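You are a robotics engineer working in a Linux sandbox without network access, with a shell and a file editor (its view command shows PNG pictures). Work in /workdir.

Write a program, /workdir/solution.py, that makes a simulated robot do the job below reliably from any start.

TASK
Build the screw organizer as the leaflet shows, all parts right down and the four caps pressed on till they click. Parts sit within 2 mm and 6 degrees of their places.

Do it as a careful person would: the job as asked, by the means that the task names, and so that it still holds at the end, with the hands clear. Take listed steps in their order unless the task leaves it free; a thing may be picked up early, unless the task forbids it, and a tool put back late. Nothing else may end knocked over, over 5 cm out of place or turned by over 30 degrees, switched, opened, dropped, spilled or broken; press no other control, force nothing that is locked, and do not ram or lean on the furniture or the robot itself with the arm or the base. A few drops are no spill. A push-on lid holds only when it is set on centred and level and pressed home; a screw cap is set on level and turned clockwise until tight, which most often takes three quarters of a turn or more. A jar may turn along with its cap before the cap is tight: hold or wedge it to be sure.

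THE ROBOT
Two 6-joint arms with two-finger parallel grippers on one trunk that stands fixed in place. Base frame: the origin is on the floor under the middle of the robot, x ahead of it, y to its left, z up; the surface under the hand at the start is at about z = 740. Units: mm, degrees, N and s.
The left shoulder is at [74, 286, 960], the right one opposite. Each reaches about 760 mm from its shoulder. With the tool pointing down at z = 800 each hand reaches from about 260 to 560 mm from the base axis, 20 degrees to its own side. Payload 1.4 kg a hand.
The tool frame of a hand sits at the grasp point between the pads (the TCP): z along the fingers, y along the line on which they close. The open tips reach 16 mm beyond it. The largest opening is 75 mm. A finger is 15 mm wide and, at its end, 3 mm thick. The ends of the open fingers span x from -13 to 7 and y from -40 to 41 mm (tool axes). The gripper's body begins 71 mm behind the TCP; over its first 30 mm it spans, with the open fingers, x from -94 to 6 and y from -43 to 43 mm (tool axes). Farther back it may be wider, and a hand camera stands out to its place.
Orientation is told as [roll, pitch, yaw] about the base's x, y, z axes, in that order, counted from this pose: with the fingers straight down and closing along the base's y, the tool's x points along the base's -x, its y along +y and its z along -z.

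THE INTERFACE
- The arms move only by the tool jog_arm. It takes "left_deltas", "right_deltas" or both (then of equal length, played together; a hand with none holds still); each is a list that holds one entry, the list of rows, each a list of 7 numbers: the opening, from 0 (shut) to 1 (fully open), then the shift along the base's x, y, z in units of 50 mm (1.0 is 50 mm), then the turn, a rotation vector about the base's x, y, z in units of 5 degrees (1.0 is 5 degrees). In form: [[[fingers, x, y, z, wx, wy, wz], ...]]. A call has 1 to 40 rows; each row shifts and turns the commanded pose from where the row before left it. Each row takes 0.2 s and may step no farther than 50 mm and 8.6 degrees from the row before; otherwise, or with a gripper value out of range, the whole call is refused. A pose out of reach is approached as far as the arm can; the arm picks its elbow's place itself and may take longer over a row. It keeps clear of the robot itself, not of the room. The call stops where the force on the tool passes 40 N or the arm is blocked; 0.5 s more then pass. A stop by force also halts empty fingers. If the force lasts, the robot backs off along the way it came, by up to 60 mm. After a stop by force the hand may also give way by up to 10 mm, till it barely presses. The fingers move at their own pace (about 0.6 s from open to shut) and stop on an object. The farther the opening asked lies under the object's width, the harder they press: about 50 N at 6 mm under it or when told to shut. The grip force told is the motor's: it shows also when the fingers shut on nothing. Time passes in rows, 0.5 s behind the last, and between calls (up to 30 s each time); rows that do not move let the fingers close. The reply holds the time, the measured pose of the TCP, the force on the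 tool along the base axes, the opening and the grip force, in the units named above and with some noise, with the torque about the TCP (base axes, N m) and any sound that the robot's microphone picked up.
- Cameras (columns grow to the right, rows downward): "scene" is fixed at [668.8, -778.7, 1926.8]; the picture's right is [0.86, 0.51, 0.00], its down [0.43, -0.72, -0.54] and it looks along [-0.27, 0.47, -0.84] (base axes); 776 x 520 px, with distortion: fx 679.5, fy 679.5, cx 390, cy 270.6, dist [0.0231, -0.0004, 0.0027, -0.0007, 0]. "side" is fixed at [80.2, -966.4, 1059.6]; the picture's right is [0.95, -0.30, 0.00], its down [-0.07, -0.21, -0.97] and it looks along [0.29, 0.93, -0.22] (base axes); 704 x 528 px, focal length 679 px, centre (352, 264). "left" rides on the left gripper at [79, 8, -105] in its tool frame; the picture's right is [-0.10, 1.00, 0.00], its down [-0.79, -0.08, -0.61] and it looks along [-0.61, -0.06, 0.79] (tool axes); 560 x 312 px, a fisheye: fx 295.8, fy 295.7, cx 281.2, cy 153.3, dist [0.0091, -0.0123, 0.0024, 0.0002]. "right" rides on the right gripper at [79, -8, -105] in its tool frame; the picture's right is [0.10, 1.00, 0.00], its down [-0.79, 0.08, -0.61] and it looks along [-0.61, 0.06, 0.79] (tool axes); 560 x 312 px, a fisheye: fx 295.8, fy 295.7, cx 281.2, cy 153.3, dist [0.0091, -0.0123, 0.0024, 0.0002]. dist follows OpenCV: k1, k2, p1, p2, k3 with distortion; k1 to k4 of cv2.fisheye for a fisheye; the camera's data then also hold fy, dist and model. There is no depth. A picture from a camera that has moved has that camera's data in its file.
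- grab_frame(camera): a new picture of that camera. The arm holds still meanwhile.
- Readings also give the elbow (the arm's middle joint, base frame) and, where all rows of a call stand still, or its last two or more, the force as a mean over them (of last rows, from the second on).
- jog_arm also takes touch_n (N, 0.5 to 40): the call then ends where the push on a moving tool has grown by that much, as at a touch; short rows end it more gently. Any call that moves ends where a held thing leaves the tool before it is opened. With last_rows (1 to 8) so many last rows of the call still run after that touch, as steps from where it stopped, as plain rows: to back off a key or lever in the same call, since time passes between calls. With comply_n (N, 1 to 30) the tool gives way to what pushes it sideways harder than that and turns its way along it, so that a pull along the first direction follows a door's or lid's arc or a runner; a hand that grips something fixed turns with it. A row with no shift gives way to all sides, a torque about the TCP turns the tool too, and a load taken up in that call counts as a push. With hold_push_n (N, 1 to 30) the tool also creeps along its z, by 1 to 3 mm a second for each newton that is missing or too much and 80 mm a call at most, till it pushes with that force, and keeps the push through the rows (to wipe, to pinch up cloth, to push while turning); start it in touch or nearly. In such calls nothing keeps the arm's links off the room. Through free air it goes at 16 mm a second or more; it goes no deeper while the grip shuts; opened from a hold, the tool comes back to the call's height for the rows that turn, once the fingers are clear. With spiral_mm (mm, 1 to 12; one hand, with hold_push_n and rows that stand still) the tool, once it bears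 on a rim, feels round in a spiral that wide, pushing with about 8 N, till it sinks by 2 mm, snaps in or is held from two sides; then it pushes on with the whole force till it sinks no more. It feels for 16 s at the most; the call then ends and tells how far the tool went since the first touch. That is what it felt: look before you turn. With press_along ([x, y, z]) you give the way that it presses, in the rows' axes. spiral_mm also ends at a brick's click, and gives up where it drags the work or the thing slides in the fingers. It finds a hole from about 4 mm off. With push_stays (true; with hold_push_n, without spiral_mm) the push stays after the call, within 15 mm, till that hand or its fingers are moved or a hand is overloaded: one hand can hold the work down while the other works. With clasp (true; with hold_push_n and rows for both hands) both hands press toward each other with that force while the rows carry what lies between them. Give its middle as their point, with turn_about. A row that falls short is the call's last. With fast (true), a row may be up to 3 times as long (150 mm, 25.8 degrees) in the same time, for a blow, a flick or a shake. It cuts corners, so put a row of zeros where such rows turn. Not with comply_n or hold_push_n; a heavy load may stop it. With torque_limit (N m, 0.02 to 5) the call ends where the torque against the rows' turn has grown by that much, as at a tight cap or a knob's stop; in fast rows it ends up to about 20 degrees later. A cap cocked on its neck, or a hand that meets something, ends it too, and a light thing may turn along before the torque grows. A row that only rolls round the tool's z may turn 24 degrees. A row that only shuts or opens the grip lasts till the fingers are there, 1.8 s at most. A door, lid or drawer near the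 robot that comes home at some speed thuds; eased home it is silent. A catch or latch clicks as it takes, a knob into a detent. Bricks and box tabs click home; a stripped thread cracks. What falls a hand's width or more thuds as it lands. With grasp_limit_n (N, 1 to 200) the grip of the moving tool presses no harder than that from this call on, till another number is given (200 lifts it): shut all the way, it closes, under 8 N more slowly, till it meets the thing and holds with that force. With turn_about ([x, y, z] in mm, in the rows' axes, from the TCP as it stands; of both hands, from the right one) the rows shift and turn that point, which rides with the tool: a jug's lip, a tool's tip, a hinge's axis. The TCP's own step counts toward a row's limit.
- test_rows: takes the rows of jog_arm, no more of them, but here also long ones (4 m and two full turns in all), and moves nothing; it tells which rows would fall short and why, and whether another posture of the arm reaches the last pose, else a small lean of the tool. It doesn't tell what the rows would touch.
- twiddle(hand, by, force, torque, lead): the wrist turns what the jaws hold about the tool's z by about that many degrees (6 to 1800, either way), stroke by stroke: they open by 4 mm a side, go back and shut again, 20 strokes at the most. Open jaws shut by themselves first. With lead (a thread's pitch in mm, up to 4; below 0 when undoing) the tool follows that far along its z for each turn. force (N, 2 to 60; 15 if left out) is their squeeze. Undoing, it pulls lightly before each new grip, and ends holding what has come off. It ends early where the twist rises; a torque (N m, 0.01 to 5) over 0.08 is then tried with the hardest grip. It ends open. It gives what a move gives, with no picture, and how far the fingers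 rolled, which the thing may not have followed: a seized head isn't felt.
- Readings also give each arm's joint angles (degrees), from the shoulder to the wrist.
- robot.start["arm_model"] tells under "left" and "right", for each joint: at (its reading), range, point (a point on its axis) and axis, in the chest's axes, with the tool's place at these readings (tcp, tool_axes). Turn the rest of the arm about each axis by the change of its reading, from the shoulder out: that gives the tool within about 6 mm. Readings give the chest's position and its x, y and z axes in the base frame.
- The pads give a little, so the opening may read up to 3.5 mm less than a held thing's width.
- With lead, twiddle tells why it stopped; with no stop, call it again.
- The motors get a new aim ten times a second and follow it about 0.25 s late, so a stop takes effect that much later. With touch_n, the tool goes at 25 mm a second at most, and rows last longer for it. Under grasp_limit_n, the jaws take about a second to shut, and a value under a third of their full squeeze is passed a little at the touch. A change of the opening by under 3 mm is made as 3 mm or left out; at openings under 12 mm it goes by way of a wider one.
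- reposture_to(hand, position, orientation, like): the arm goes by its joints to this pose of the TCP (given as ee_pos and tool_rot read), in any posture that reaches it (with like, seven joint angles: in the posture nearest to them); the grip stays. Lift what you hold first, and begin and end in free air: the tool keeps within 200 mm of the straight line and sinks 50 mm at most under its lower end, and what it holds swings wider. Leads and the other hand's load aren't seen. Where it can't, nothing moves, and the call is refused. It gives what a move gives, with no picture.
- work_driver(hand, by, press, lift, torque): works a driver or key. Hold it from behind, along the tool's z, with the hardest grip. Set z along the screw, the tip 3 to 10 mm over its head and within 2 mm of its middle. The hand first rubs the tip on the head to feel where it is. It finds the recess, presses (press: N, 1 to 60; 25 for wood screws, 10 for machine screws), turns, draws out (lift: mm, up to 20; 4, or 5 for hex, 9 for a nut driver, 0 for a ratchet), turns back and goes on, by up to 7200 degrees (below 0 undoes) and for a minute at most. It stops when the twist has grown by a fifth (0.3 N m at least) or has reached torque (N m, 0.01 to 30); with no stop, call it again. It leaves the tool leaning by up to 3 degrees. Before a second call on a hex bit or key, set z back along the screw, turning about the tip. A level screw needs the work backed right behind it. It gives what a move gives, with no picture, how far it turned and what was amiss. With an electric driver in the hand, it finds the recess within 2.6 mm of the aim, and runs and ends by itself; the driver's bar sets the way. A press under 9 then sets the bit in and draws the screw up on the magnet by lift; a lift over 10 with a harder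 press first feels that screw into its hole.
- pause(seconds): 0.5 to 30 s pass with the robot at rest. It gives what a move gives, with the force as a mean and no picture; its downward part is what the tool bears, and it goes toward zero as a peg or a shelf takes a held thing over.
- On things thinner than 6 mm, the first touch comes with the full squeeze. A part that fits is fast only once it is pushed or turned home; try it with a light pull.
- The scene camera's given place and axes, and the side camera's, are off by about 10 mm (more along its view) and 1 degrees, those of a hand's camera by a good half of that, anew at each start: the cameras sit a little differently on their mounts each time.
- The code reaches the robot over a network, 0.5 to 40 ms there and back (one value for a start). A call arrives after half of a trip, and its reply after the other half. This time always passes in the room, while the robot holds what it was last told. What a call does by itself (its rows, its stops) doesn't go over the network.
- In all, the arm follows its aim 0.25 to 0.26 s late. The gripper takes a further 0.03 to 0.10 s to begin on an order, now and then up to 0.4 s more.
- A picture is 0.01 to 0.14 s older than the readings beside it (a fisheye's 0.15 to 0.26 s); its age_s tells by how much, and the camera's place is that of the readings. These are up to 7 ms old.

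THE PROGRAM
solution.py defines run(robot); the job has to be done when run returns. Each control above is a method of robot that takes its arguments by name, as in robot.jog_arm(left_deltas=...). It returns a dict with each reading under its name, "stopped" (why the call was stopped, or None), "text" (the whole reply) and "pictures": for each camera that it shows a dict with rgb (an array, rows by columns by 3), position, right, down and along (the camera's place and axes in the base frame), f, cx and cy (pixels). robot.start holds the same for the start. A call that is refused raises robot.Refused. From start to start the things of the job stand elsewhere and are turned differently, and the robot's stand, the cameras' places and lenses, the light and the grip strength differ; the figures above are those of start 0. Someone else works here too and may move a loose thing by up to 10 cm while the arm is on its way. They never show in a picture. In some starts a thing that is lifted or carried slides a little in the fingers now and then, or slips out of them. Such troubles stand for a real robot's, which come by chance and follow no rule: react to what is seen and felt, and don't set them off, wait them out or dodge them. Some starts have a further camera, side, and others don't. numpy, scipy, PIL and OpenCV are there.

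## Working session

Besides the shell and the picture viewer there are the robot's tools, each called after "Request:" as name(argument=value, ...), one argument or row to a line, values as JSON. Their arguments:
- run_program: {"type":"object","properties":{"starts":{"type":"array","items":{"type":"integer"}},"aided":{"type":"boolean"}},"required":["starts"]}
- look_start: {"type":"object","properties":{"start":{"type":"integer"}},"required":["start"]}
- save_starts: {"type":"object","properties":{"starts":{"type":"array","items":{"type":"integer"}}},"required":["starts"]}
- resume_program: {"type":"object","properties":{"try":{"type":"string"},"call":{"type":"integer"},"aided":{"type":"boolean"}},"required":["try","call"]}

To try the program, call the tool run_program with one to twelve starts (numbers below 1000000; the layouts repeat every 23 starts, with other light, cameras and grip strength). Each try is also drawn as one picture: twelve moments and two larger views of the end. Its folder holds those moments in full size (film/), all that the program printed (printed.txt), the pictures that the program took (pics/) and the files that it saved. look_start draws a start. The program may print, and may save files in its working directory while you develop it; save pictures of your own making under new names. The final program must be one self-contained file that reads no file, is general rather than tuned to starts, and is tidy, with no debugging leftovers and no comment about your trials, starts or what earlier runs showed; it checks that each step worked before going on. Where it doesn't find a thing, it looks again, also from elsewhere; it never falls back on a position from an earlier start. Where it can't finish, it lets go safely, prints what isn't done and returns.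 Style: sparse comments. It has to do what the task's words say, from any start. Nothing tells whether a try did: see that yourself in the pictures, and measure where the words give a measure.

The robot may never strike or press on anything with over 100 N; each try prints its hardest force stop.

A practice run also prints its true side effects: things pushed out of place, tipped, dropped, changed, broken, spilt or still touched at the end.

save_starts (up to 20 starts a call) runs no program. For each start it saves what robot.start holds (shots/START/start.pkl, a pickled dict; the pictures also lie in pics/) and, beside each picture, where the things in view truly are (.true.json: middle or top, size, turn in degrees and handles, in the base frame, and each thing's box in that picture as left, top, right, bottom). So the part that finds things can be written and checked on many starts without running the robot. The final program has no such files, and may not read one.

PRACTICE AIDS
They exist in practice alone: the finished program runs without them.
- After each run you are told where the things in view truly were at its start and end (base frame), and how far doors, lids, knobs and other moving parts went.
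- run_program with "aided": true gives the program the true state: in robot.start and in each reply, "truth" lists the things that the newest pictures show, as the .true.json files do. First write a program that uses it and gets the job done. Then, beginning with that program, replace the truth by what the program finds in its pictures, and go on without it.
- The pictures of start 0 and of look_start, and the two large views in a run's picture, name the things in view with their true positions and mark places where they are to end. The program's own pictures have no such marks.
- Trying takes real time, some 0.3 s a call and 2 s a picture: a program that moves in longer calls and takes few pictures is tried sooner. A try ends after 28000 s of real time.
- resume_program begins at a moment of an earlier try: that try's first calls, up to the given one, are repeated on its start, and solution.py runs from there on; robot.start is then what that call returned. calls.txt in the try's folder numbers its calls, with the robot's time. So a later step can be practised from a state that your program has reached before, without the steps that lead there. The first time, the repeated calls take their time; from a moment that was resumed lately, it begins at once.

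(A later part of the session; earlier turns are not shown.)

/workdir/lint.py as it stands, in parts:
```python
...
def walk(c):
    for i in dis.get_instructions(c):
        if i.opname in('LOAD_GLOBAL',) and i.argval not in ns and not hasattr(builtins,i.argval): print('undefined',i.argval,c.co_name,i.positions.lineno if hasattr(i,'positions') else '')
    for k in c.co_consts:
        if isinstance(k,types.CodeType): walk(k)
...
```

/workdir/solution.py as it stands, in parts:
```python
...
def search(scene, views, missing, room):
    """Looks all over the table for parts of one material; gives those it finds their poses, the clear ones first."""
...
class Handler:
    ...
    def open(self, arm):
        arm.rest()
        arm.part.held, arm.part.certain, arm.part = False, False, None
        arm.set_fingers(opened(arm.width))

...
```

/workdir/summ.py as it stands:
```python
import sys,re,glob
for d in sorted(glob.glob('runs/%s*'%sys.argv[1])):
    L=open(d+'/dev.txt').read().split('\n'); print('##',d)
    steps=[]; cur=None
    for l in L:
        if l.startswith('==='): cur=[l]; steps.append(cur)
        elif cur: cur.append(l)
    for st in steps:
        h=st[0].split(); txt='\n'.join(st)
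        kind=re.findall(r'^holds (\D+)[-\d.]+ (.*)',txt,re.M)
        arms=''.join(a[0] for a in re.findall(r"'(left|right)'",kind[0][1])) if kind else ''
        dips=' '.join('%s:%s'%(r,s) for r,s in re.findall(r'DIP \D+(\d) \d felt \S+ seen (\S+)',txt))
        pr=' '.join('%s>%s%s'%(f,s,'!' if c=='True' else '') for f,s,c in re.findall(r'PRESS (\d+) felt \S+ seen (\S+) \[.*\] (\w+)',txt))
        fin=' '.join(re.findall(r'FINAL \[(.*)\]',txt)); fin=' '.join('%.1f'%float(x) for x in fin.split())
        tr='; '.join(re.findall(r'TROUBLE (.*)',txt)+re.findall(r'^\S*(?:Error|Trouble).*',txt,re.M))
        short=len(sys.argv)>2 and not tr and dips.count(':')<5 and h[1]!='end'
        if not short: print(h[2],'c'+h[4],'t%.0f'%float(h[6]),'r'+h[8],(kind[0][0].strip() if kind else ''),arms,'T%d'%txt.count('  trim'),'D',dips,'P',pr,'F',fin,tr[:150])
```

Request:
run_program(
  starts=[300,301,302,303,304,305,306,307,308,309,310,311],
)

```text
start 300: the program ran to its end; ended at 1287 s after 952 calls; force stops 0; side effects: none; picture: runs/029_start300/film.png
truly, at the start (base frame, mm): corner post middle [335.0, 280.0, 775.0], turned -55.0 degrees; corner post middle [318.0, 218.0, 775.0], turned -136.0 degrees; corner post middle [674.0, 363.0, 775.0], turned -144.0 degrees; corner post middle [633.0, 208.0, 775.0], turned 93.0 degrees; long wall middle [582.0, 340.0, 778.0], turned -90.0 degrees; long wall middle [524.0, 340.0, 778.0], turned -90.0 degrees; short wall middle [466.0, 340.0, 778.0], turned -90.0 degrees; short wall middle [408.0, 340.0, 778.0], turned -90.0 degrees; long divider middle [524.0, -280.0, 777.0], turned -90.0 degrees; cross divider middle [408.0, -280.0, 775.0], turned -90.0 degrees; long divider middle [582.0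, -280.0, 777.0], turned -90.0 degrees; cross divider middle [466.0, -280.0, 775.0], turned -90.0 degrees; post cap middle [330.0, -171.0, 751.0], turned 134.0 degrees; post cap middle [467.0, -167.0, 760.0], turned -118.0 degrees; post cap middle [524.0, -138.0, 762.0], turned -90.0 degrees; post cap middle [636.0, -101.0, 751.0], turned 52.0 degrees
truly, at the end (base frame, mm): corner post middle [425.0, -70.0, 790.0], turned 0.0 degrees; corner post middle [425.0, 130.0, 790.0], turned -90.0 degrees; corner post middle [565.0, 130.0, 790.0], turned -180.0 degrees; corner post middle [565.0, -70.0, 790.0], turned 89.0 degrees; long wall middle [425.0, 30.0, 796.0], turned 90.0 degrees; long wall middle [565.0, 30.0, 796.0], turned 90.0 degrees; short wall middle [495.0, -70.0, 796.0], turned -180.0 degrees; short wall middle [495.0, 130.0, 796.0], turned 180.0 degrees; long divider middle [517.0, 30.0, 791.0], turned 90.0 degrees; cross divider middle [494.0, -3.0, 793.0], turned 180.0 degrees; long divider middle [472.0, 30.0, 791.0], turned -90.0 degrees; cross divider middle [495.0, 63.0, 793.0], turned -180.0 degrees; post cap middle [565.0, 130.0, 828.0], turned -82.0 degrees; post cap middle [425.0, -70.0, 828.0], turned -83.0 degrees; post cap middle [565.0, -70.0, 828.0], turned -81.0 degrees; post cap middle [425.0, 130.0, 828.0], turned 50.0 degrees
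Trying again: the long divider has slid in the hand
Trying again: the right arm was stopped: stopped in row 8 (right hand): the held thing left the tool; the commanded pose is now the measured one
Trying again: the long wall jams between the posts
The organizer is built.

start 301: the program ran to its end; ended at 1086 s after 821 calls; force stops 0; side effects: none; picture: runs/029_start301/film.png
truly, at the start (base frame, mm): corner post middle [312.0, 330.0, 775.0], turned -35.0 degrees; corner post middle [281.0, 403.0, 752.0], turned 86.0 degrees; corner post middle [584.0, 404.0, 775.0], turned -62.0 degrees; corner post middle [580.0, 222.0, 775.0], turned 31.0 degrees; long wall middle [532.0, 340.0, 778.0], turned -90.0 degrees; long wall middle [474.0, 340.0, 778.0], turned -90.0 degrees; short wall middle [416.0, 340.0, 778.0], turned -90.0 degrees; short wall middle [358.0, 340.0, 778.0], turned -90.0 degrees; long divider middle [474.0, -280.0, 777.0], turned -90.0 degrees; cross divider middle [358.0, -280.0, 775.0], turned -90.0 degrees; long divider middle [532.0, -280.0, 777.0], turned -90.0 degrees; cross divider middle [416.0, -280.0, 775.0], turned -90.0 degrees; post cap middle [302.0, -153.0, 751.0], turned 97.0 degrees; post cap middle [386.0, -171.0, 760.0], turned -178.0 degrees; post cap middle [474.0, -138.0, 762.0], turned -90.0 degrees; post cap middle [581.0, -110.0, 751.0], turned -32.0 degrees
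truly, at the end (base frame, mm): corner post middle [375.0, 130.0, 790.0], turned -90.0 degrees; corner post middle [515.0, -70.0, 790.0], turned 90.0 degrees; corner post middle [515.0, 130.0, 790.0], turned 179.0 degrees; corner post middle [375.0, -70.0, 790.0], turned 0.0 degrees; long wall middle [515.0, 30.0, 796.0], turned 90.0 degrees; long wall middle [375.0, 29.0, 796.0], turned 90.0 degrees; short wall middle [445.0, -70.0, 796.0], turned -180.0 degrees; short wall middle [445.0, 130.0, 796.0], turned -180.0 degrees; long divider middle [423.0, 30.0, 791.0], turned -90.0 degrees; cross divider middle [445.0, -3.0, 793.0], turned 180.0 degrees; long divider middle [468.0, 30.0, 791.0], turned -90.0 degrees; cross divider middle [445.0, 63.0, 793.0], turned -180.0 degrees; post cap middle [515.0, 130.0, 828.0], turned 143.0 degrees; post cap middle [375.0, 130.0, 828.0], turned 157.0 degrees; post cap middle [375.0, -70.0, 828.0], turned 101.0 degrees; post cap middle [515.0, -70.0, 828.0], turned 1.0 degrees
The organizer is built.

start 302: the program ran to its end; ended at 1296 s after 848 calls; force stops 0; side effects: none; picture: runs/029_start302/film.png
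truly, at the start (base frame, mm): corner post middle [305.0, 175.0, 775.0], turned -76.0 degrees; corner post middle [280.0, -198.0, 752.0], turned 92.0 degrees; corner post middle [474.0, 98.0, 785.0], turned -90.0 degrees; corner post middle [623.0, 225.0, 775.0], turned 164.0 degrees; long wall middle [532.0, 240.0, 778.0], turned -90.0 degrees; long wall middle [474.0, 240.0, 778.0], turned -90.0 degrees; short wall middle [416.0, 240.0, 778.0], turned -90.0 degrees; short wall middle [358.0, 240.0, 778.0], turned -90.0 degrees; long divider middle [474.0, -380.0, 777.0], turned -90.0 degrees; cross divider middle [358.0, -380.0, 775.0], turned -90.0 degrees; long divider middle [532.0, -380.0, 777.0], turned -90.0 degrees; cross divider middle [416.0, -380.0, 775.0], turned -90.0 degrees; post cap middle [273.0, -271.0, 751.0], turned -148.0 degrees; post cap middle [408.0, -215.0, 760.0], turned 67.0 degrees; post cap middle [474.0, -238.0, 762.0], turned -90.0 degrees; post cap middle [532.0, -238.0, 762.0], turned -90.0 degrees
truly, at the end (base frame, mm): corner post middle [515.0, -170.0, 790.0], turned 90.0 degrees; corner post middle [375.0, -170.0, 790.0], turned 0.0 degrees; corner post middle [375.0, 30.0, 790.0], turned -90.0 degrees; corner post middle [515.0, 30.0, 790.0], turned -179.0 degrees; long wall middle [515.0, -70.0, 796.0], turned -90.0 degrees; long wall middle [375.0, -70.0, 796.0], turned -90.0 degrees; short wall middle [445.0, 30.0, 796.0], turned 0.0 degrees; short wall middle [444.0, -170.0, 796.0], turned 180.0 degrees; long divider middle [467.0, -70.0, 791.0], turned 90.0 degrees; cross divider middle [445.0, -103.0, 793.0], turned 1.0 degrees; long divider middle [423.0, -71.0, 791.0], turned -90.0 degrees; cross divider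 middle [445.0, -37.0, 793.0], turned 1.0 degrees; post cap middle [515.0, 30.0, 828.0], turned 107.0 degrees; post cap middle [515.0, -170.0, 828.0], turned 62.0 degrees; post cap middle [375.0, 30.0, 828.0], turned 122.0 degrees; post cap middle [375.0, -170.0, 828.0], turned -7.0 degrees
Trying again: the right arm was stopped: stopped in row 5 (right hand): the held thing left the tool; the commanded pose is now the measured one
Trying again: the long wall has slid in the hand
The organizer is built.

start 303: the program ran to its end; ended at 1206 s after 930 calls; force stops 0; side effects: none; picture: runs/029_start303/film.png
truly, at the start (base frame, mm): corner post middle [338.0, 320.0, 775.0], turned -65.0 degrees; corner post middle [352.0, 206.0, 775.0], turned -60.0 degrees; corner post middle [670.0, 218.0, 752.0], turned 93.0 degrees; corner post middle [647.0, 275.0, 775.0], turned 43.0 degrees; long wall middle [582.0, 340.0, 778.0], turned -90.0 degrees; long wall middle [524.0, 340.0, 778.0], turned -90.0 degrees; short wall middle [466.0, 340.0, 778.0], turned -90.0 degrees; short wall middle [408.0, 340.0, 778.0], turned -90.0 degrees; long divider middle [524.0, -280.0, 777.0], turned -90.0 degrees; cross divider middle [408.0, -280.0, 775.0], turned -90.0 degrees; long divider middle [582.0, -280.0, 777.0], turned -90.0 degrees; cross divider middle [466.0, -280.0, 775.0], turned -90.0 degrees; post cap middle [363.0, -202.0, 751.0], turned 139.0 degrees; post cap middle [470.0, -182.0, 760.0], turned -104.0 degrees; post cap middle [524.0, -138.0, 762.0], turned -90.0 degrees; post cap middle [633.0, -106.0, 751.0], turned -135.0 degrees
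truly, at the end (base frame, mm): corner post middle [425.0, 130.0, 790.0], turned -90.0 degrees; corner post middle [565.0, 130.0, 790.0], turned 180.0 degrees; corner post middle [565.0, -70.0, 790.0], turned 90.0 degrees; corner post middle [425.0, -70.0, 790.0], turned 0.0 degrees; long wall middle [425.0, 30.0, 796.0], turned 90.0 degrees; long wall middle [565.0, 30.0, 796.0], turned 90.0 degrees; short wall middle [495.0, -70.0, 796.0], turned -180.0 degrees; short wall middle [495.0, 130.0, 796.0], turned -180.0 degrees; long divider middle [517.0, 30.0, 791.0], turned -90.0 degrees; cross divider middle [494.0, -4.0, 793.0], turned 180.0 degrees; long divider middle [472.0, 30.0, 791.0], turned -90.0 degrees; cross divider middle [495.0, 63.0, 793.0], turned 180.0 degrees; post cap middle [565.0, 130.0, 828.0], turned 157.0 degrees; post cap middle [425.0, 130.0, 828.0], turned -38.0 degrees; post cap middle [425.0, -70.0, 828.0], turned -64.0 degrees; post cap middle [565.0, -70.0, 828.0], turned -170.0 degrees
The organizer is built.

start 304: the program ran to its end; ended at 1144 s after 830 calls; force stops 0; side effects: none; picture: runs/029_start304/film.png
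truly, at the start (base frame, mm): corner post middle [337.0, 115.0, 775.0], turned 93.0 degrees; corner post middle [355.0, 287.0, 775.0], turned -4.0 degrees; corner post middle [642.0, 265.0, 775.0], turned -31.0 degrees; corner post middle [651.0, 367.0, 775.0], turned 137.0 degrees; long wall middle [582.0, 340.0, 778.0], turned -90.0 degrees; long wall middle [524.0, 340.0, 778.0], turned -90.0 degrees; short wall middle [466.0, 340.0, 778.0], turned -90.0 degrees; short wall middle [408.0, 340.0, 778.0], turned -90.0 degrees; long divider middle [524.0, -280.0, 777.0], turned -90.0 degrees; cross divider middle [408.0, -280.0, 775.0], turned -90.0 degrees; long divider middle [582.0, -280.0, 777.0], turned -90.0 degrees; cross divider middle [466.0, -280.0, 775.0], turned -90.0 degrees; post cap middle [392.0, -172.0, 760.0], turned -55.0 degrees; post cap middle [466.0, -138.0, 762.0], turned -90.0 degrees; post cap middle [524.0, -138.0, 762.0], turned -90.0 degrees; post cap middle [650.0, -103.0, 751.0], turned 179.0 degrees
truly, at the end (base frame, mm): corner post middle [565.0, -71.0, 790.0], turned 90.0 degrees; corner post middle [425.0, 130.0, 790.0], turned -90.0 degrees; corner post middle [425.0, -70.0, 790.0], turned -1.0 degrees; corner post middle [565.0, 130.0, 790.0], turned -180.0 degrees; long wall middle [425.0, 30.0, 796.0], turned 90.0 degrees; long wall middle [565.0, 29.0, 796.0], turned 90.0 degrees; short wall middle [495.0, 129.0, 796.0], turned 180.0 degrees; short wall middle [495.0, -71.0, 796.0], turned -180.0 degrees; long divider middle [517.0, 30.0, 791.0], turned -90.0 degrees; cross divider middle [495.0, 63.0, 793.0], turned -180.0 degrees; long divider middle [472.0, 29.0, 791.0], turned -90.0 degrees; cross divider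 middle [494.0, -4.0, 793.0], turned 180.0 degrees; post cap middle [565.0, 130.0, 828.0], turned 23.0 degrees; post cap middle [565.0, -71.0, 828.0], turned -123.0 degrees; post cap middle [425.0, -70.0, 828.0], turned -67.0 degrees; post cap middle [425.0, 130.0, 828.0], turned -119.0 degrees
Trying again: the left arm was stopped: stopped in row 5 (left hand): the held thing left the tool; the commanded pose is now the measured one
Trying again: the short wall has slid in the hand
The organizer is built.

start 305: the program ran to its end; ended at 1619 s after 1117 calls; force stops 0; side effects: none; picture: runs/029_start305/film.png
truly, at the start (base frame, mm): corner post middle [277.0, 296.0, 752.0], turned -170.0 degrees; corner post middle [280.0, 126.0, 775.0], turned 78.0 degrees; corner post middle [609.0, 220.0, 752.0], turned 64.0 degrees; corner post middle [603.0, 158.0, 752.0], turned 92.0 degrees; long wall middle [532.0, 240.0, 778.0], turned -90.0 degrees; long wall middle [474.0, 240.0, 778.0], turned -90.0 degrees; short wall middle [416.0, 240.0, 778.0], turned -90.0 degrees; short wall middle [358.0, 240.0, 778.0], turned -90.0 degrees; long divider middle [474.0, -380.0, 777.0], turned -90.0 degrees; cross divider middle [358.0, -380.0, 775.0], turned -90.0 degrees; long divider middle [532.0, -380.0, 777.0], turned -90.0 degrees; cross divider middle [416.0, -380.0, 775.0], turned -90.0 degrees; post cap middle [306.0, -305.0, 751.0], turned 33.0 degrees; post cap middle [415.0, -263.0, 760.0], turned 1.0 degrees; post cap middle [485.0, -215.0, 760.0], turned -173.0 degrees; post cap middle [532.0, -238.0, 762.0], turned -90.0 degrees
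truly, at the end (base frame, mm): corner post middle [515.0, -170.0, 790.0], turned 90.0 degrees; corner post middle [515.0, 29.0, 790.0], turned 180.0 degrees; corner post middle [375.0, 30.0, 790.0], turned -90.0 degrees; corner post middle [375.0, -170.0, 790.0], turned 0.0 degrees; long wall middle [375.0, -70.0, 796.0], turned -90.0 degrees; long wall middle [515.0, -71.0, 796.0], turned 90.0 degrees; short wall middle [445.0, 29.0, 796.0], turned 0.0 degrees; short wall middle [445.0, -170.0, 796.0], turned -180.0 degrees; long divider middle [423.0, -70.0, 791.0], turned 90.0 degrees; cross divider middle [445.0, -104.0, 793.0], turned 0.0 degrees; long divider middle [468.0, -71.0, 791.0], turned 90.0 degrees; cross divider middle [445.0, -37.0, 793.0], turned -1.0 degrees; post cap middle [375.0, 30.0, 828.0], turned -14.0 degrees; post cap middle [515.0, 29.0, 828.0], turned 136.0 degrees; post cap middle [515.0, -170.0, 828.0], turned -155.0 degrees; post cap middle [375.0, -170.0, 828.0], turned -10.0 degrees
Trying again: the long divider is not in its place
Trying again: the cross divider has a neighbour out of place
Trying again: the long divider is not in its place
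Trying again: the long divider is not in its place
The organizer is built.

start 306: the program ran to its end; ended at 1397 s after 923 calls; force stops 0; side effects: none; picture: runs/029_start306/film.png
truly, at the start (base frame, mm): corner post middle [411.0, -270.0, 775.0], turned -50.0 degrees; corner post middle [376.0, -317.0, 775.0], turned -169.0 degrees; corner post middle [718.0, 123.0, 775.0], turned 177.0 degrees; corner post middle [678.0, 43.0, 775.0], turned 84.0 degrees; long wall middle [632.0, 90.0, 778.0], turned -90.0 degrees; long wall middle [574.0, 90.0, 778.0], turned -90.0 degrees; short wall middle [516.0, 90.0, 778.0], turned -90.0 degrees; short wall middle [458.0, 90.0, 778.0], turned -90.0 degrees; long divider middle [574.0, -530.0, 777.0], turned -90.0 degrees; cross divider middle [458.0, -530.0, 775.0], turned -90.0 degrees; long divider middle [632.0, -530.0, 777.0], turned -90.0 degrees; cross divider middle [516.0, -530.0, 775.0], turned -90.0 degrees; post cap middle [458.0, -388.0, 762.0], turned -90.0 degrees; post cap middle [516.0, -388.0, 762.0], turned -90.0 degrees; post cap middle [574.0, -388.0, 762.0], turned -90.0 degrees; post cap middle [670.0, -321.0, 751.0], turned 174.0 degrees
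truly, at the end (base frame, mm): corner post middle [575.0, -108.0, 790.0], turned 179.0 degrees; corner post middle [573.0, -308.0, 790.0], turned 89.0 degrees; corner post middle [433.0, -306.0, 790.0], turned -1.0 degrees; corner post middle [435.0, -106.0, 790.0], turned -91.0 degrees; long wall middle [575.0, -208.0, 796.0], turned -91.0 degrees; long wall middle [434.0, -206.0, 796.0], turned -91.0 degrees; short wall middle [503.0, -307.0, 796.0], turned 179.0 degrees; short wall middle [505.0, -107.0, 796.0], turned 179.0 degrees; long divider middle [526.0, -207.0, 791.0], turned 89.0 degrees; cross divider middle [503.0, -240.0, 793.0], turned 0.0 degrees; long divider middle [481.0, -207.0, 791.0], turned 89.0 degrees; cross divider middle [504.0, -174.0, 793.0], turned 1.0 degrees; post cap middle [573.0, -308.0, 828.0], turned -88.0 degrees; post cap middle [435.0, -106.0, 828.0], turned 129.0 degrees; post cap middle [433.0, -306.0, 828.0], turned 105.0 degrees; post cap middle [575.0, -108.0, 828.0], turned -52.0 degrees
The organizer is built.

start 307: the program ran to its end; ended at 1259 s after 842 calls; force stops 0; side effects: none; picture: runs/029_start307/film.png
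truly, at the start (base frame, mm): corner post middle [319.0, 368.0, 775.0], turned 158.0 degrees; corner post middle [316.0, 238.0, 775.0], turned -156.0 degrees; corner post middle [474.0, 198.0, 785.0], turned -90.0 degrees; corner post middle [574.0, 316.0, 775.0], turned -169.0 degrees; long wall middle [532.0, 340.0, 778.0], turned -90.0 degrees; long wall middle [474.0, 340.0, 778.0], turned -90.0 degrees; short wall middle [416.0, 340.0, 778.0], turned -90.0 degrees; short wall middle [358.0, 340.0, 778.0], turned -90.0 degrees; long divider middle [474.0, -280.0, 777.0], turned -90.0 degrees; cross divider middle [358.0, -280.0, 775.0], turned -90.0 degrees; long divider middle [532.0, -280.0, 777.0], turned -90.0 degrees; cross divider middle [416.0, -280.0, 775.0], turned -90.0 degrees; post cap middle [346.0, -185.0, 760.0], turned -90.0 degrees; post cap middle [416.0, -138.0, 762.0], turned -90.0 degrees; post cap middle [474.0, -138.0, 762.0], turned -90.0 degrees; post cap middle [532.0, -138.0, 762.0], turned -90.0 degrees
truly, at the end (base frame, mm): corner post middle [375.0, -70.0, 790.0], turned 0.0 degrees; corner post middle [515.0, -70.0, 790.0], turned 90.0 degrees; corner post middle [375.0, 130.0, 790.0], turned -90.0 degrees; corner post middle [515.0, 130.0, 790.0], turned -180.0 degrees; long wall middle [375.0, 30.0, 796.0], turned -90.0 degrees; long wall middle [515.0, 30.0, 796.0], turned 90.0 degrees; short wall middle [445.0, -71.0, 796.0], turned -180.0 degrees; short wall middle [445.0, 130.0, 796.0], turned -180.0 degrees; long divider middle [423.0, 30.0, 791.0], turned -90.0 degrees; cross divider middle [445.0, -3.0, 793.0], turned 180.0 degrees; long divider middle [468.0, 29.0, 791.0], turned -90.0 degrees; cross divider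 middle [445.0, 63.0, 793.0], turned 179.0 degrees; post cap middle [515.0, 130.0, 828.0], turned -147.0 degrees; post cap middle [375.0, 130.0, 828.0], turned -120.0 degrees; post cap middle [515.0, -70.0, 828.0], turned -117.0 degrees; post cap middle [375.0, -70.0, 828.0], turned 84.0 degrees
Trying again: the cap does not come to lie right in the hand
The organizer is built.

start 308: the program ran to its end; ended at 1021 s after 768 calls; force stops 0; side effects: none; picture: runs/029_start308/film.png
truly, at the start (base frame, mm): corner post middle [251.0, 198.0, 775.0], turned -111.0 degrees; corner post middle [234.0, 365.0, 775.0], turned 8.0 degrees; corner post middle [534.0, 234.0, 775.0], turned 155.0 degrees; corner post middle [540.0, 295.0, 775.0], turned 12.0 degrees; long wall middle [482.0, 340.0, 778.0], turned -90.0 degrees; long wall middle [424.0, 340.0, 778.0], turned -90.0 degrees; short wall middle [366.0, 340.0, 778.0], turned -90.0 degrees; short wall middle [308.0, 340.0, 778.0], turned -90.0 degrees; long divider middle [424.0, -280.0, 777.0], turned -90.0 degrees; cross divider middle [308.0, -280.0, 775.0], turned -90.0 degrees; long divider middle [482.0, -280.0, 777.0], turned -90.0 degrees; cross divider middle [366.0, -280.0, 775.0], turned -90.0 degrees; post cap middle [264.0, -231.0, 751.0], turned -41.0 degrees; post cap middle [366.0, -138.0, 762.0], turned -90.0 degrees; post cap middle [424.0, -138.0, 762.0], turned -90.0 degrees; post cap middle [543.0, -141.0, 751.0], turned 42.0 degrees
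truly, at the end (base frame, mm): corner post middle [465.0, 130.0, 790.0], turned 180.0 degrees; corner post middle [325.0, 130.0, 790.0], turned -90.0 degrees; corner post middle [465.0, -70.0, 790.0], turned 89.0 degrees; corner post middle [325.0, -70.0, 790.0], turned 0.0 degrees; long wall middle [465.0, 29.0, 796.0], turned 90.0 degrees; long wall middle [325.0, 30.0, 796.0], turned 90.0 degrees; short wall middle [395.0, -70.0, 796.0], turned -180.0 degrees; short wall middle [395.0, 130.0, 796.0], turned 180.0 degrees; long divider middle [418.0, 30.0, 791.0], turned -90.0 degrees; cross divider middle [395.0, -3.0, 793.0], turned -180.0 degrees; long divider middle [373.0, 30.0, 791.0], turned -90.0 degrees; cross divider middle [395.0, 63.0, 793.0], turned -180.0 degrees; post cap middle [465.0, -70.0, 828.0], turned 101.0 degrees; post cap middle [465.0, 130.0, 828.0], turned -46.0 degrees; post cap middle [325.0, -70.0, 828.0], turned 92.0 degrees; post cap middle [325.0, 130.0, 828.0], turned 115.0 degrees
Trying again: the long wall has slid in the hand
The organizer is built.

start 309: the program ran to its end; ended at 1449 s after 1057 calls; force stops 0; side effects: none; picture: runs/029_start309/film.png
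truly, at the start (base frame, mm): corner post middle [401.0, -246.0, 775.0], turned -129.0 degrees; corner post middle [398.0, 144.0, 775.0], turned 155.0 degrees; corner post middle [669.0, 42.0, 775.0], turned -163.0 degrees; corner post middle [716.0, 18.0, 775.0], turned -154.0 degrees; long wall middle [632.0, 90.0, 778.0], turned -90.0 degrees; long wall middle [574.0, 90.0, 778.0], turned -90.0 degrees; short wall middle [516.0, 90.0, 778.0], turned -90.0 degrees; short wall middle [458.0, 90.0, 778.0], turned -90.0 degrees; long divider middle [574.0, -530.0, 777.0], turned -90.0 degrees; cross divider middle [458.0, -530.0, 775.0], turned -90.0 degrees; long divider middle [632.0, -530.0, 777.0], turned -90.0 degrees; cross divider middle [516.0, -530.0, 775.0], turned -90.0 degrees; post cap middle [409.0, -436.0, 751.0], turned 87.0 degrees; post cap middle [516.0, -388.0, 762.0], turned -90.0 degrees; post cap middle [574.0, -388.0, 762.0], turned -90.0 degrees; post cap middle [678.0, -367.0, 751.0], turned 172.0 degrees
truly, at the end (base frame, mm): corner post middle [429.0, -303.0, 790.0], turned -1.0 degrees; corner post middle [569.0, -306.0, 790.0], turned 89.0 degrees; corner post middle [573.0, -106.0, 790.0], turned 179.0 degrees; corner post middle [433.0, -102.0, 790.0], turned -91.0 degrees; long wall middle [571.0, -206.0, 796.0], turned -91.0 degrees; long wall middle [431.0, -203.0, 796.0], turned -91.0 degrees; short wall middle [498.0, -304.0, 796.0], turned 179.0 degrees; short wall middle [503.0, -104.0, 796.0], turned 179.0 degrees; long divider middle [478.0, -204.0, 791.0], turned 89.0 degrees; cross divider middle [500.0, -238.0, 793.0], turned -1.0 degrees; long divider middle [523.0, -205.0, 791.0], turned 89.0 degrees; cross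 divider middle [501.0, -171.0, 793.0], turned -1.0 degrees; post cap middle [573.0, -106.0, 828.0], turned -147.0 degrees; post cap middle [433.0, -102.0, 828.0], turned 90.0 degrees; post cap middle [429.0, -303.0, 828.0], turned -84.0 degrees; post cap middle [569.0, -306.0, 828.0], turned -50.0 degrees
Trying again: the long wall has slid in the hand
Trying again: the long wall has slid in the hand
The organizer is built.

start 310: the program ran to its end; ended at 1195 s after 888 calls; force stops 0; side effects: none; picture: runs/029_start310/film.png
truly, at the start (base frame, mm): corner post middle [296.0, 269.0, 775.0], turned 99.0 degrees; corner post middle [274.0, 160.0, 775.0], turned 174.0 degrees; corner post middle [611.0, 298.0, 775.0], turned -50.0 degrees; corner post middle [573.0, 347.0, 775.0], turned 159.0 degrees; long wall middle [532.0, 290.0, 778.0], turned -90.0 degrees; long wall middle [474.0, 290.0, 778.0], turned -90.0 degrees; short wall middle [416.0, 290.0, 778.0], turned -90.0 degrees; short wall middle [358.0, 290.0, 778.0], turned -90.0 degrees; long divider middle [474.0, -330.0, 777.0], turned -90.0 degrees; cross divider middle [358.0, -330.0, 775.0], turned -90.0 degrees; long divider middle [532.0, -330.0, 777.0], turned -90.0 degrees; cross divider middle [416.0, -330.0, 775.0], turned -90.0 degrees; post cap middle [306.0, -180.0, 751.0], turned 91.0 degrees; post cap middle [416.0, -188.0, 762.0], turned -90.0 degrees; post cap middle [474.0, -188.0, 762.0], turned -90.0 degrees; post cap middle [580.0, -102.0, 751.0], turned 137.0 degrees
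truly, at the end (base frame, mm): corner post middle [515.0, 80.0, 790.0], turned 180.0 degrees; corner post middle [515.0, -120.0, 790.0], turned 90.0 degrees; corner post middle [375.0, 80.0, 790.0], turned -90.0 degrees; corner post middle [375.0, -120.0, 790.0], turned 0.0 degrees; long wall middle [515.0, -20.0, 796.0], turned 90.0 degrees; long wall middle [375.0, -20.0, 796.0], turned -90.0 degrees; short wall middle [445.0, -120.0, 796.0], turned -180.0 degrees; short wall middle [445.0, 80.0, 796.0], turned 0.0 degrees; long divider middle [422.0, -20.0, 791.0], turned 90.0 degrees; cross divider middle [445.0, 13.0, 793.0], turned 0.0 degrees; long divider middle [467.0, -20.0, 791.0], turned 90.0 degrees; cross divider middle [445.0, -53.0, 793.0], turned -1.0 degrees; post cap middle [515.0, 80.0, 828.0], turned 151.0 degrees; post cap middle [375.0, 80.0, 828.0], turned -98.0 degrees; post cap middle [515.0, -120.0, 828.0], turned 104.0 degrees; post cap middle [375.0, -120.0, 828.0], turned 20.0 degrees
Trying again: the left arm was stopped: stopped in row 5 (left hand): the held thing left the tool; the commanded pose is now the measured one
The organizer is built.

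start 311: the program ran to its end; ended at 1121 s after 816 calls; force stops 0; side effects: none; picture: runs/029_start311/film.png
truly, at the start (base frame, mm): corner post middle [321.0, 373.0, 775.0], turned -78.0 degrees; corner post middle [328.0, 160.0, 752.0], turned 15.0 degrees; corner post middle [634.0, 213.0, 775.0], turned 131.0 degrees; corner post middle [638.0, 266.0, 775.0], turned -71.0 degrees; long wall middle [582.0, 340.0, 778.0], turned -90.0 degrees; long wall middle [524.0, 340.0, 778.0], turned -90.0 degrees; short wall middle [466.0, 340.0, 778.0], turned -90.0 degrees; short wall middle [408.0, 340.0, 778.0], turned -90.0 degrees; long divider middle [524.0, -280.0, 777.0], turned -90.0 degrees; cross divider middle [408.0, -280.0, 775.0], turned -90.0 degrees; long divider middle [582.0, -280.0, 777.0], turned -90.0 degrees; cross divider middle [466.0, -280.0, 775.0], turned -90.0 degrees; post cap middle [357.0, -73.0, 751.0], turned 39.0 degrees; post cap middle [466.0, -138.0, 762.0], turned -90.0 degrees; post cap middle [524.0, -138.0, 762.0], turned -90.0 degrees; post cap middle [642.0, -63.0, 751.0], turned 146.0 degrees
truly, at the end (base frame, mm): corner post middle [565.0, 130.0, 790.0], turned 180.0 degrees; corner post middle [425.0, -70.0, 790.0], turned 0.0 degrees; corner post middle [565.0, -70.0, 790.0], turned 89.0 degrees; corner post middle [425.0, 130.0, 790.0], turned -91.0 degrees; long wall middle [425.0, 30.0, 796.0], turned 90.0 degrees; long wall middle [565.0, 30.0, 796.0], turned 90.0 degrees; short wall middle [495.0, 130.0, 796.0], turned -180.0 degrees; short wall middle [495.0, -70.0, 796.0], turned -180.0 degrees; long divider middle [517.0, 29.0, 791.0], turned -90.0 degrees; cross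 divider middle [494.0, -4.0, 793.0], turned 180.0 degrees; long divider middle [472.0, 29.0, 791.0], turned -90.0 degrees; cross divider middle [495.0, 62.0, 793.0], turned -180.0 degrees; post cap middle [425.0, 130.0, 828.0], turned -161.0 degrees; post cap middle [425.0, -70.0, 828.0], turned -88.0 degrees; post cap middle [565.0, -70.0, 828.0], turned -75.0 degrees; post cap middle [565.0, 130.0, 828.0], turned 106.0 degrees
The organizer is built.
```

```bash
cd /workdir && python summ.py 029 short 2>&1 | tail -40; ls runs/029_start305; cat runs/029_start305/printed.txt | tail -20; cmp solution.py runs/sol029.py && echo same
```

```text
Traceback (most recent call last):
  File "/workdir/summ.py", line 3, in <module>
    L=open(d+'/dev.txt').read().split('\n'); print('##',d)
      ~~~~^^^^^^^^^^^^^^
FileNotFoundError: [Errno 2] No such file or directory: 'runs/029_start300/dev.txt'
calls.txt
film
film.png
pics
printed.txt
solution.py
Trying again: the long divider is not in its place
Trying again: the cross divider has a neighbour out of place
Trying again: the long divider is not in its place
Trying again: the long divider is not in its place
The organizer is built.
same
```

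View /workdir/runs/029_start305/film.png

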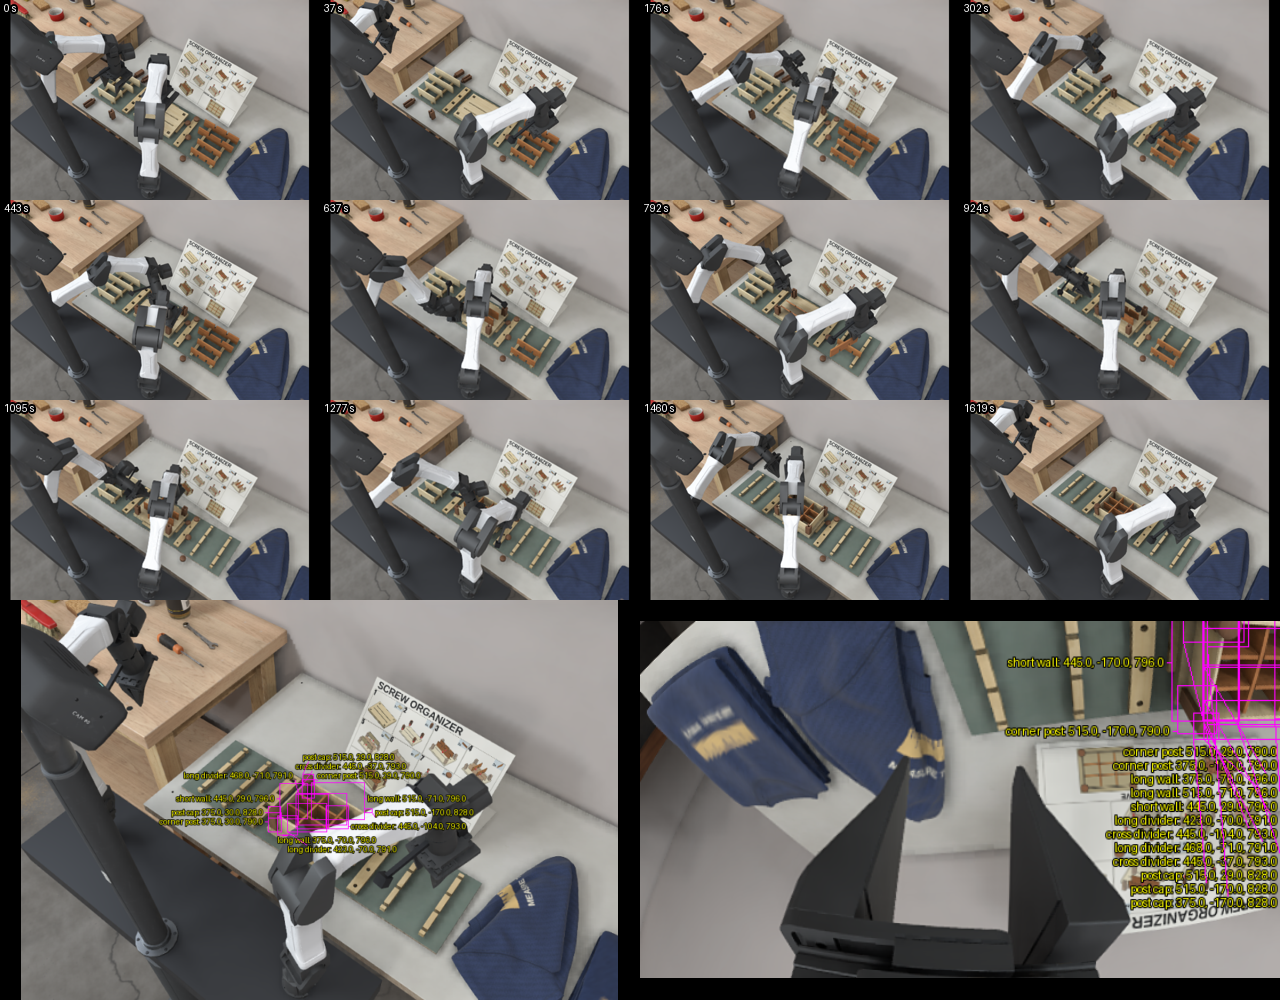

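View /workdir/runs/029_start309/film.png

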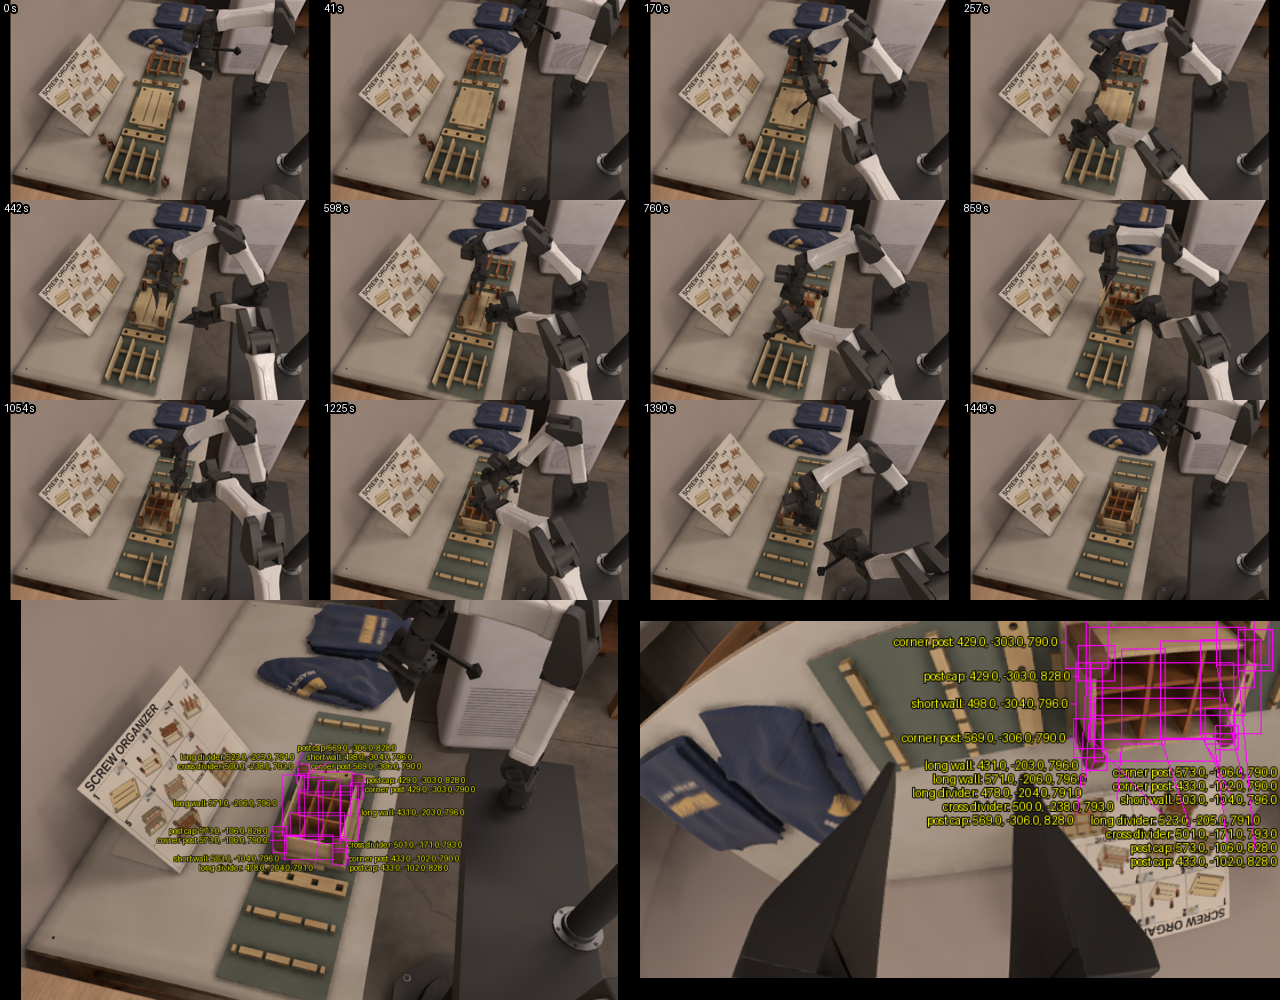

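```bash
cd /workdir && head -3 runs/029_start300/calls.txt | cut -c1-300; for s in 300 301 302 303 304 305 306 307 308 309 310 311; do echo "== $s: clicks $(grep -ci click runs/029_start$s/calls.txt) thuds $(grep -ci thud runs/029_start$s/calls.txt) cracks $(grep -ci crack runs/029_start$s/calls.txt)"; grep -i "left the tool\|thud" runs/029_start$s/calls.txt | cut -c1-260; done
```

```text
1 0.1 s grab_frame
2 0.8 s grab_frame
3 1.3 s grab_frame
== 300: clicks 0 thuds 0 cracks 0
== 301: clicks 0 thuds 0 cracks 0
== 302: clicks 0 thuds 0 cracks 0
== 303: clicks 0 thuds 0 cracks 0
== 304: clicks 0 thuds 0 cracks 0
== 305: clicks 0 thuds 0 cracks 0
== 306: clicks 0 thuds 0 cracks 0
== 307: clicks 0 thuds 0 cracks 0
== 308: clicks 0 thuds 0 cracks 0
== 309: clicks 0 thuds 0 cracks 0
== 310: clicks 0 thuds 0 cracks 0
== 311: clicks 0 thuds 0 cracks 0
```

```bash
cd /workdir && python - <<'E'
import tokenize,io,ast,re
s=open('solution.py').read()
c=[(t.start[0],t.string) for t in tokenize.generate_tokens(io.StringIO(s).readline) if t.type==tokenize.COMMENT]
d=[(getattr(n,'lineno',0),ast.get_docstring(n)) for n in ast.walk(ast.parse(s)) if isinstance(n,(ast.Module,ast.FunctionDef,ast.ClassDef)) and ast.get_docstring(n)]
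print(len(c),'comments',len(d),'docstrings')
for l,t in c+d:
    if re.search(r'trial|\brun\b|\bruns\b|start|layout|debug|todo|earlier|practice|truth',t,re.I): print(l,t)
E
grep -n "print(" solution.py; grep -n "^import\|^from\|time\.sleep\|pause(" solution.py; tail -60 solution.py
```

```text
17 comments 159 docstrings
777 Search reaches and the number of trial poses for a doubt of so many pixels.
1170 Fractions of a move at the ends of n rows, slow at the start and slower at the end.
2790:                print('Trying again:', trouble)
2806:                print('Withdrawing:', trouble)
2815:        print('Not in place:', ', '.join(f'{count} x {name}' for name, count in left.items()))
2817:        print('The organizer is built.')
5:import collections
6:import contextlib
7:import functools
8:import itertools
10:import cv2
11:import numpy as np
12:from scipy.linalg import block_diag
13:from scipy.optimize import linear_sum_assignment
14:from scipy.spatial import ConvexHull, cKDTree
15:from scipy.spatial.transform import Rotation
        if not scene.mounts and not scene.find_kit():
            for arm in scene.arms:
                self.mover.park(arm)
            raise Trouble('the kit is not found')
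        self.get_clear()
        scene.follow_kit()
        for part in scene.loose:
            if not part.certain:
                part.views = []
                self.looker.inspect(part)
        if any(part.T is None for part in scene.parts):
            self.looker.find_missing()
        for part in scene.loose:
            self.planner.enrich(part)

    def blame(self):
        """After a step has failed: the part in work counts it, and loose ones near a hand may have been moved."""
        if self.part is not None:
            self.part.fails += 1
        for part in self.scene.loose:
            if not part.kind.stock and any(apart(arm.tool, part.T)[0] < 90 for arm in self.scene.arms):
                part.certain = False

    def build(self):
        troubles = collections.Counter()
        while max(troubles.values(), default=0) < PATIENCE:
            try:
                self.take_stock()
                while self.step():
                    pass
                return
            except (Trouble, self.scene.robot.Refused) as trouble:
                print('Trying again:', trouble)
                troubles[self.scene.done] += 1
                self.blame()

    def withdraw(self):
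        """Sets down what is still held and takes both hands away."""
        for _ in range(4):
            try:
                self.get_clear()
                for arm in self.scene.arms:
                    if arm.part is not None:
                        self.handler.put_down(arm, self.planner.resting_place(arm))
                for arm in self.scene.arms:
                    self.mover.park(arm)
                return
            except (Trouble, self.scene.robot.Refused) as trouble:
                print('Withdrawing:', trouble)


def run(robot):
    builder = Builder(robot)
    builder.build()
    builder.withdraw()
    left = collections.Counter(part.kind.name for part in builder.scene.parts if not part.home)
    if left:
        print('Not in place:', ', '.join(f'{count} x {name}' for name, count in left.items()))
    else:
        print('The organizer is built.')
```

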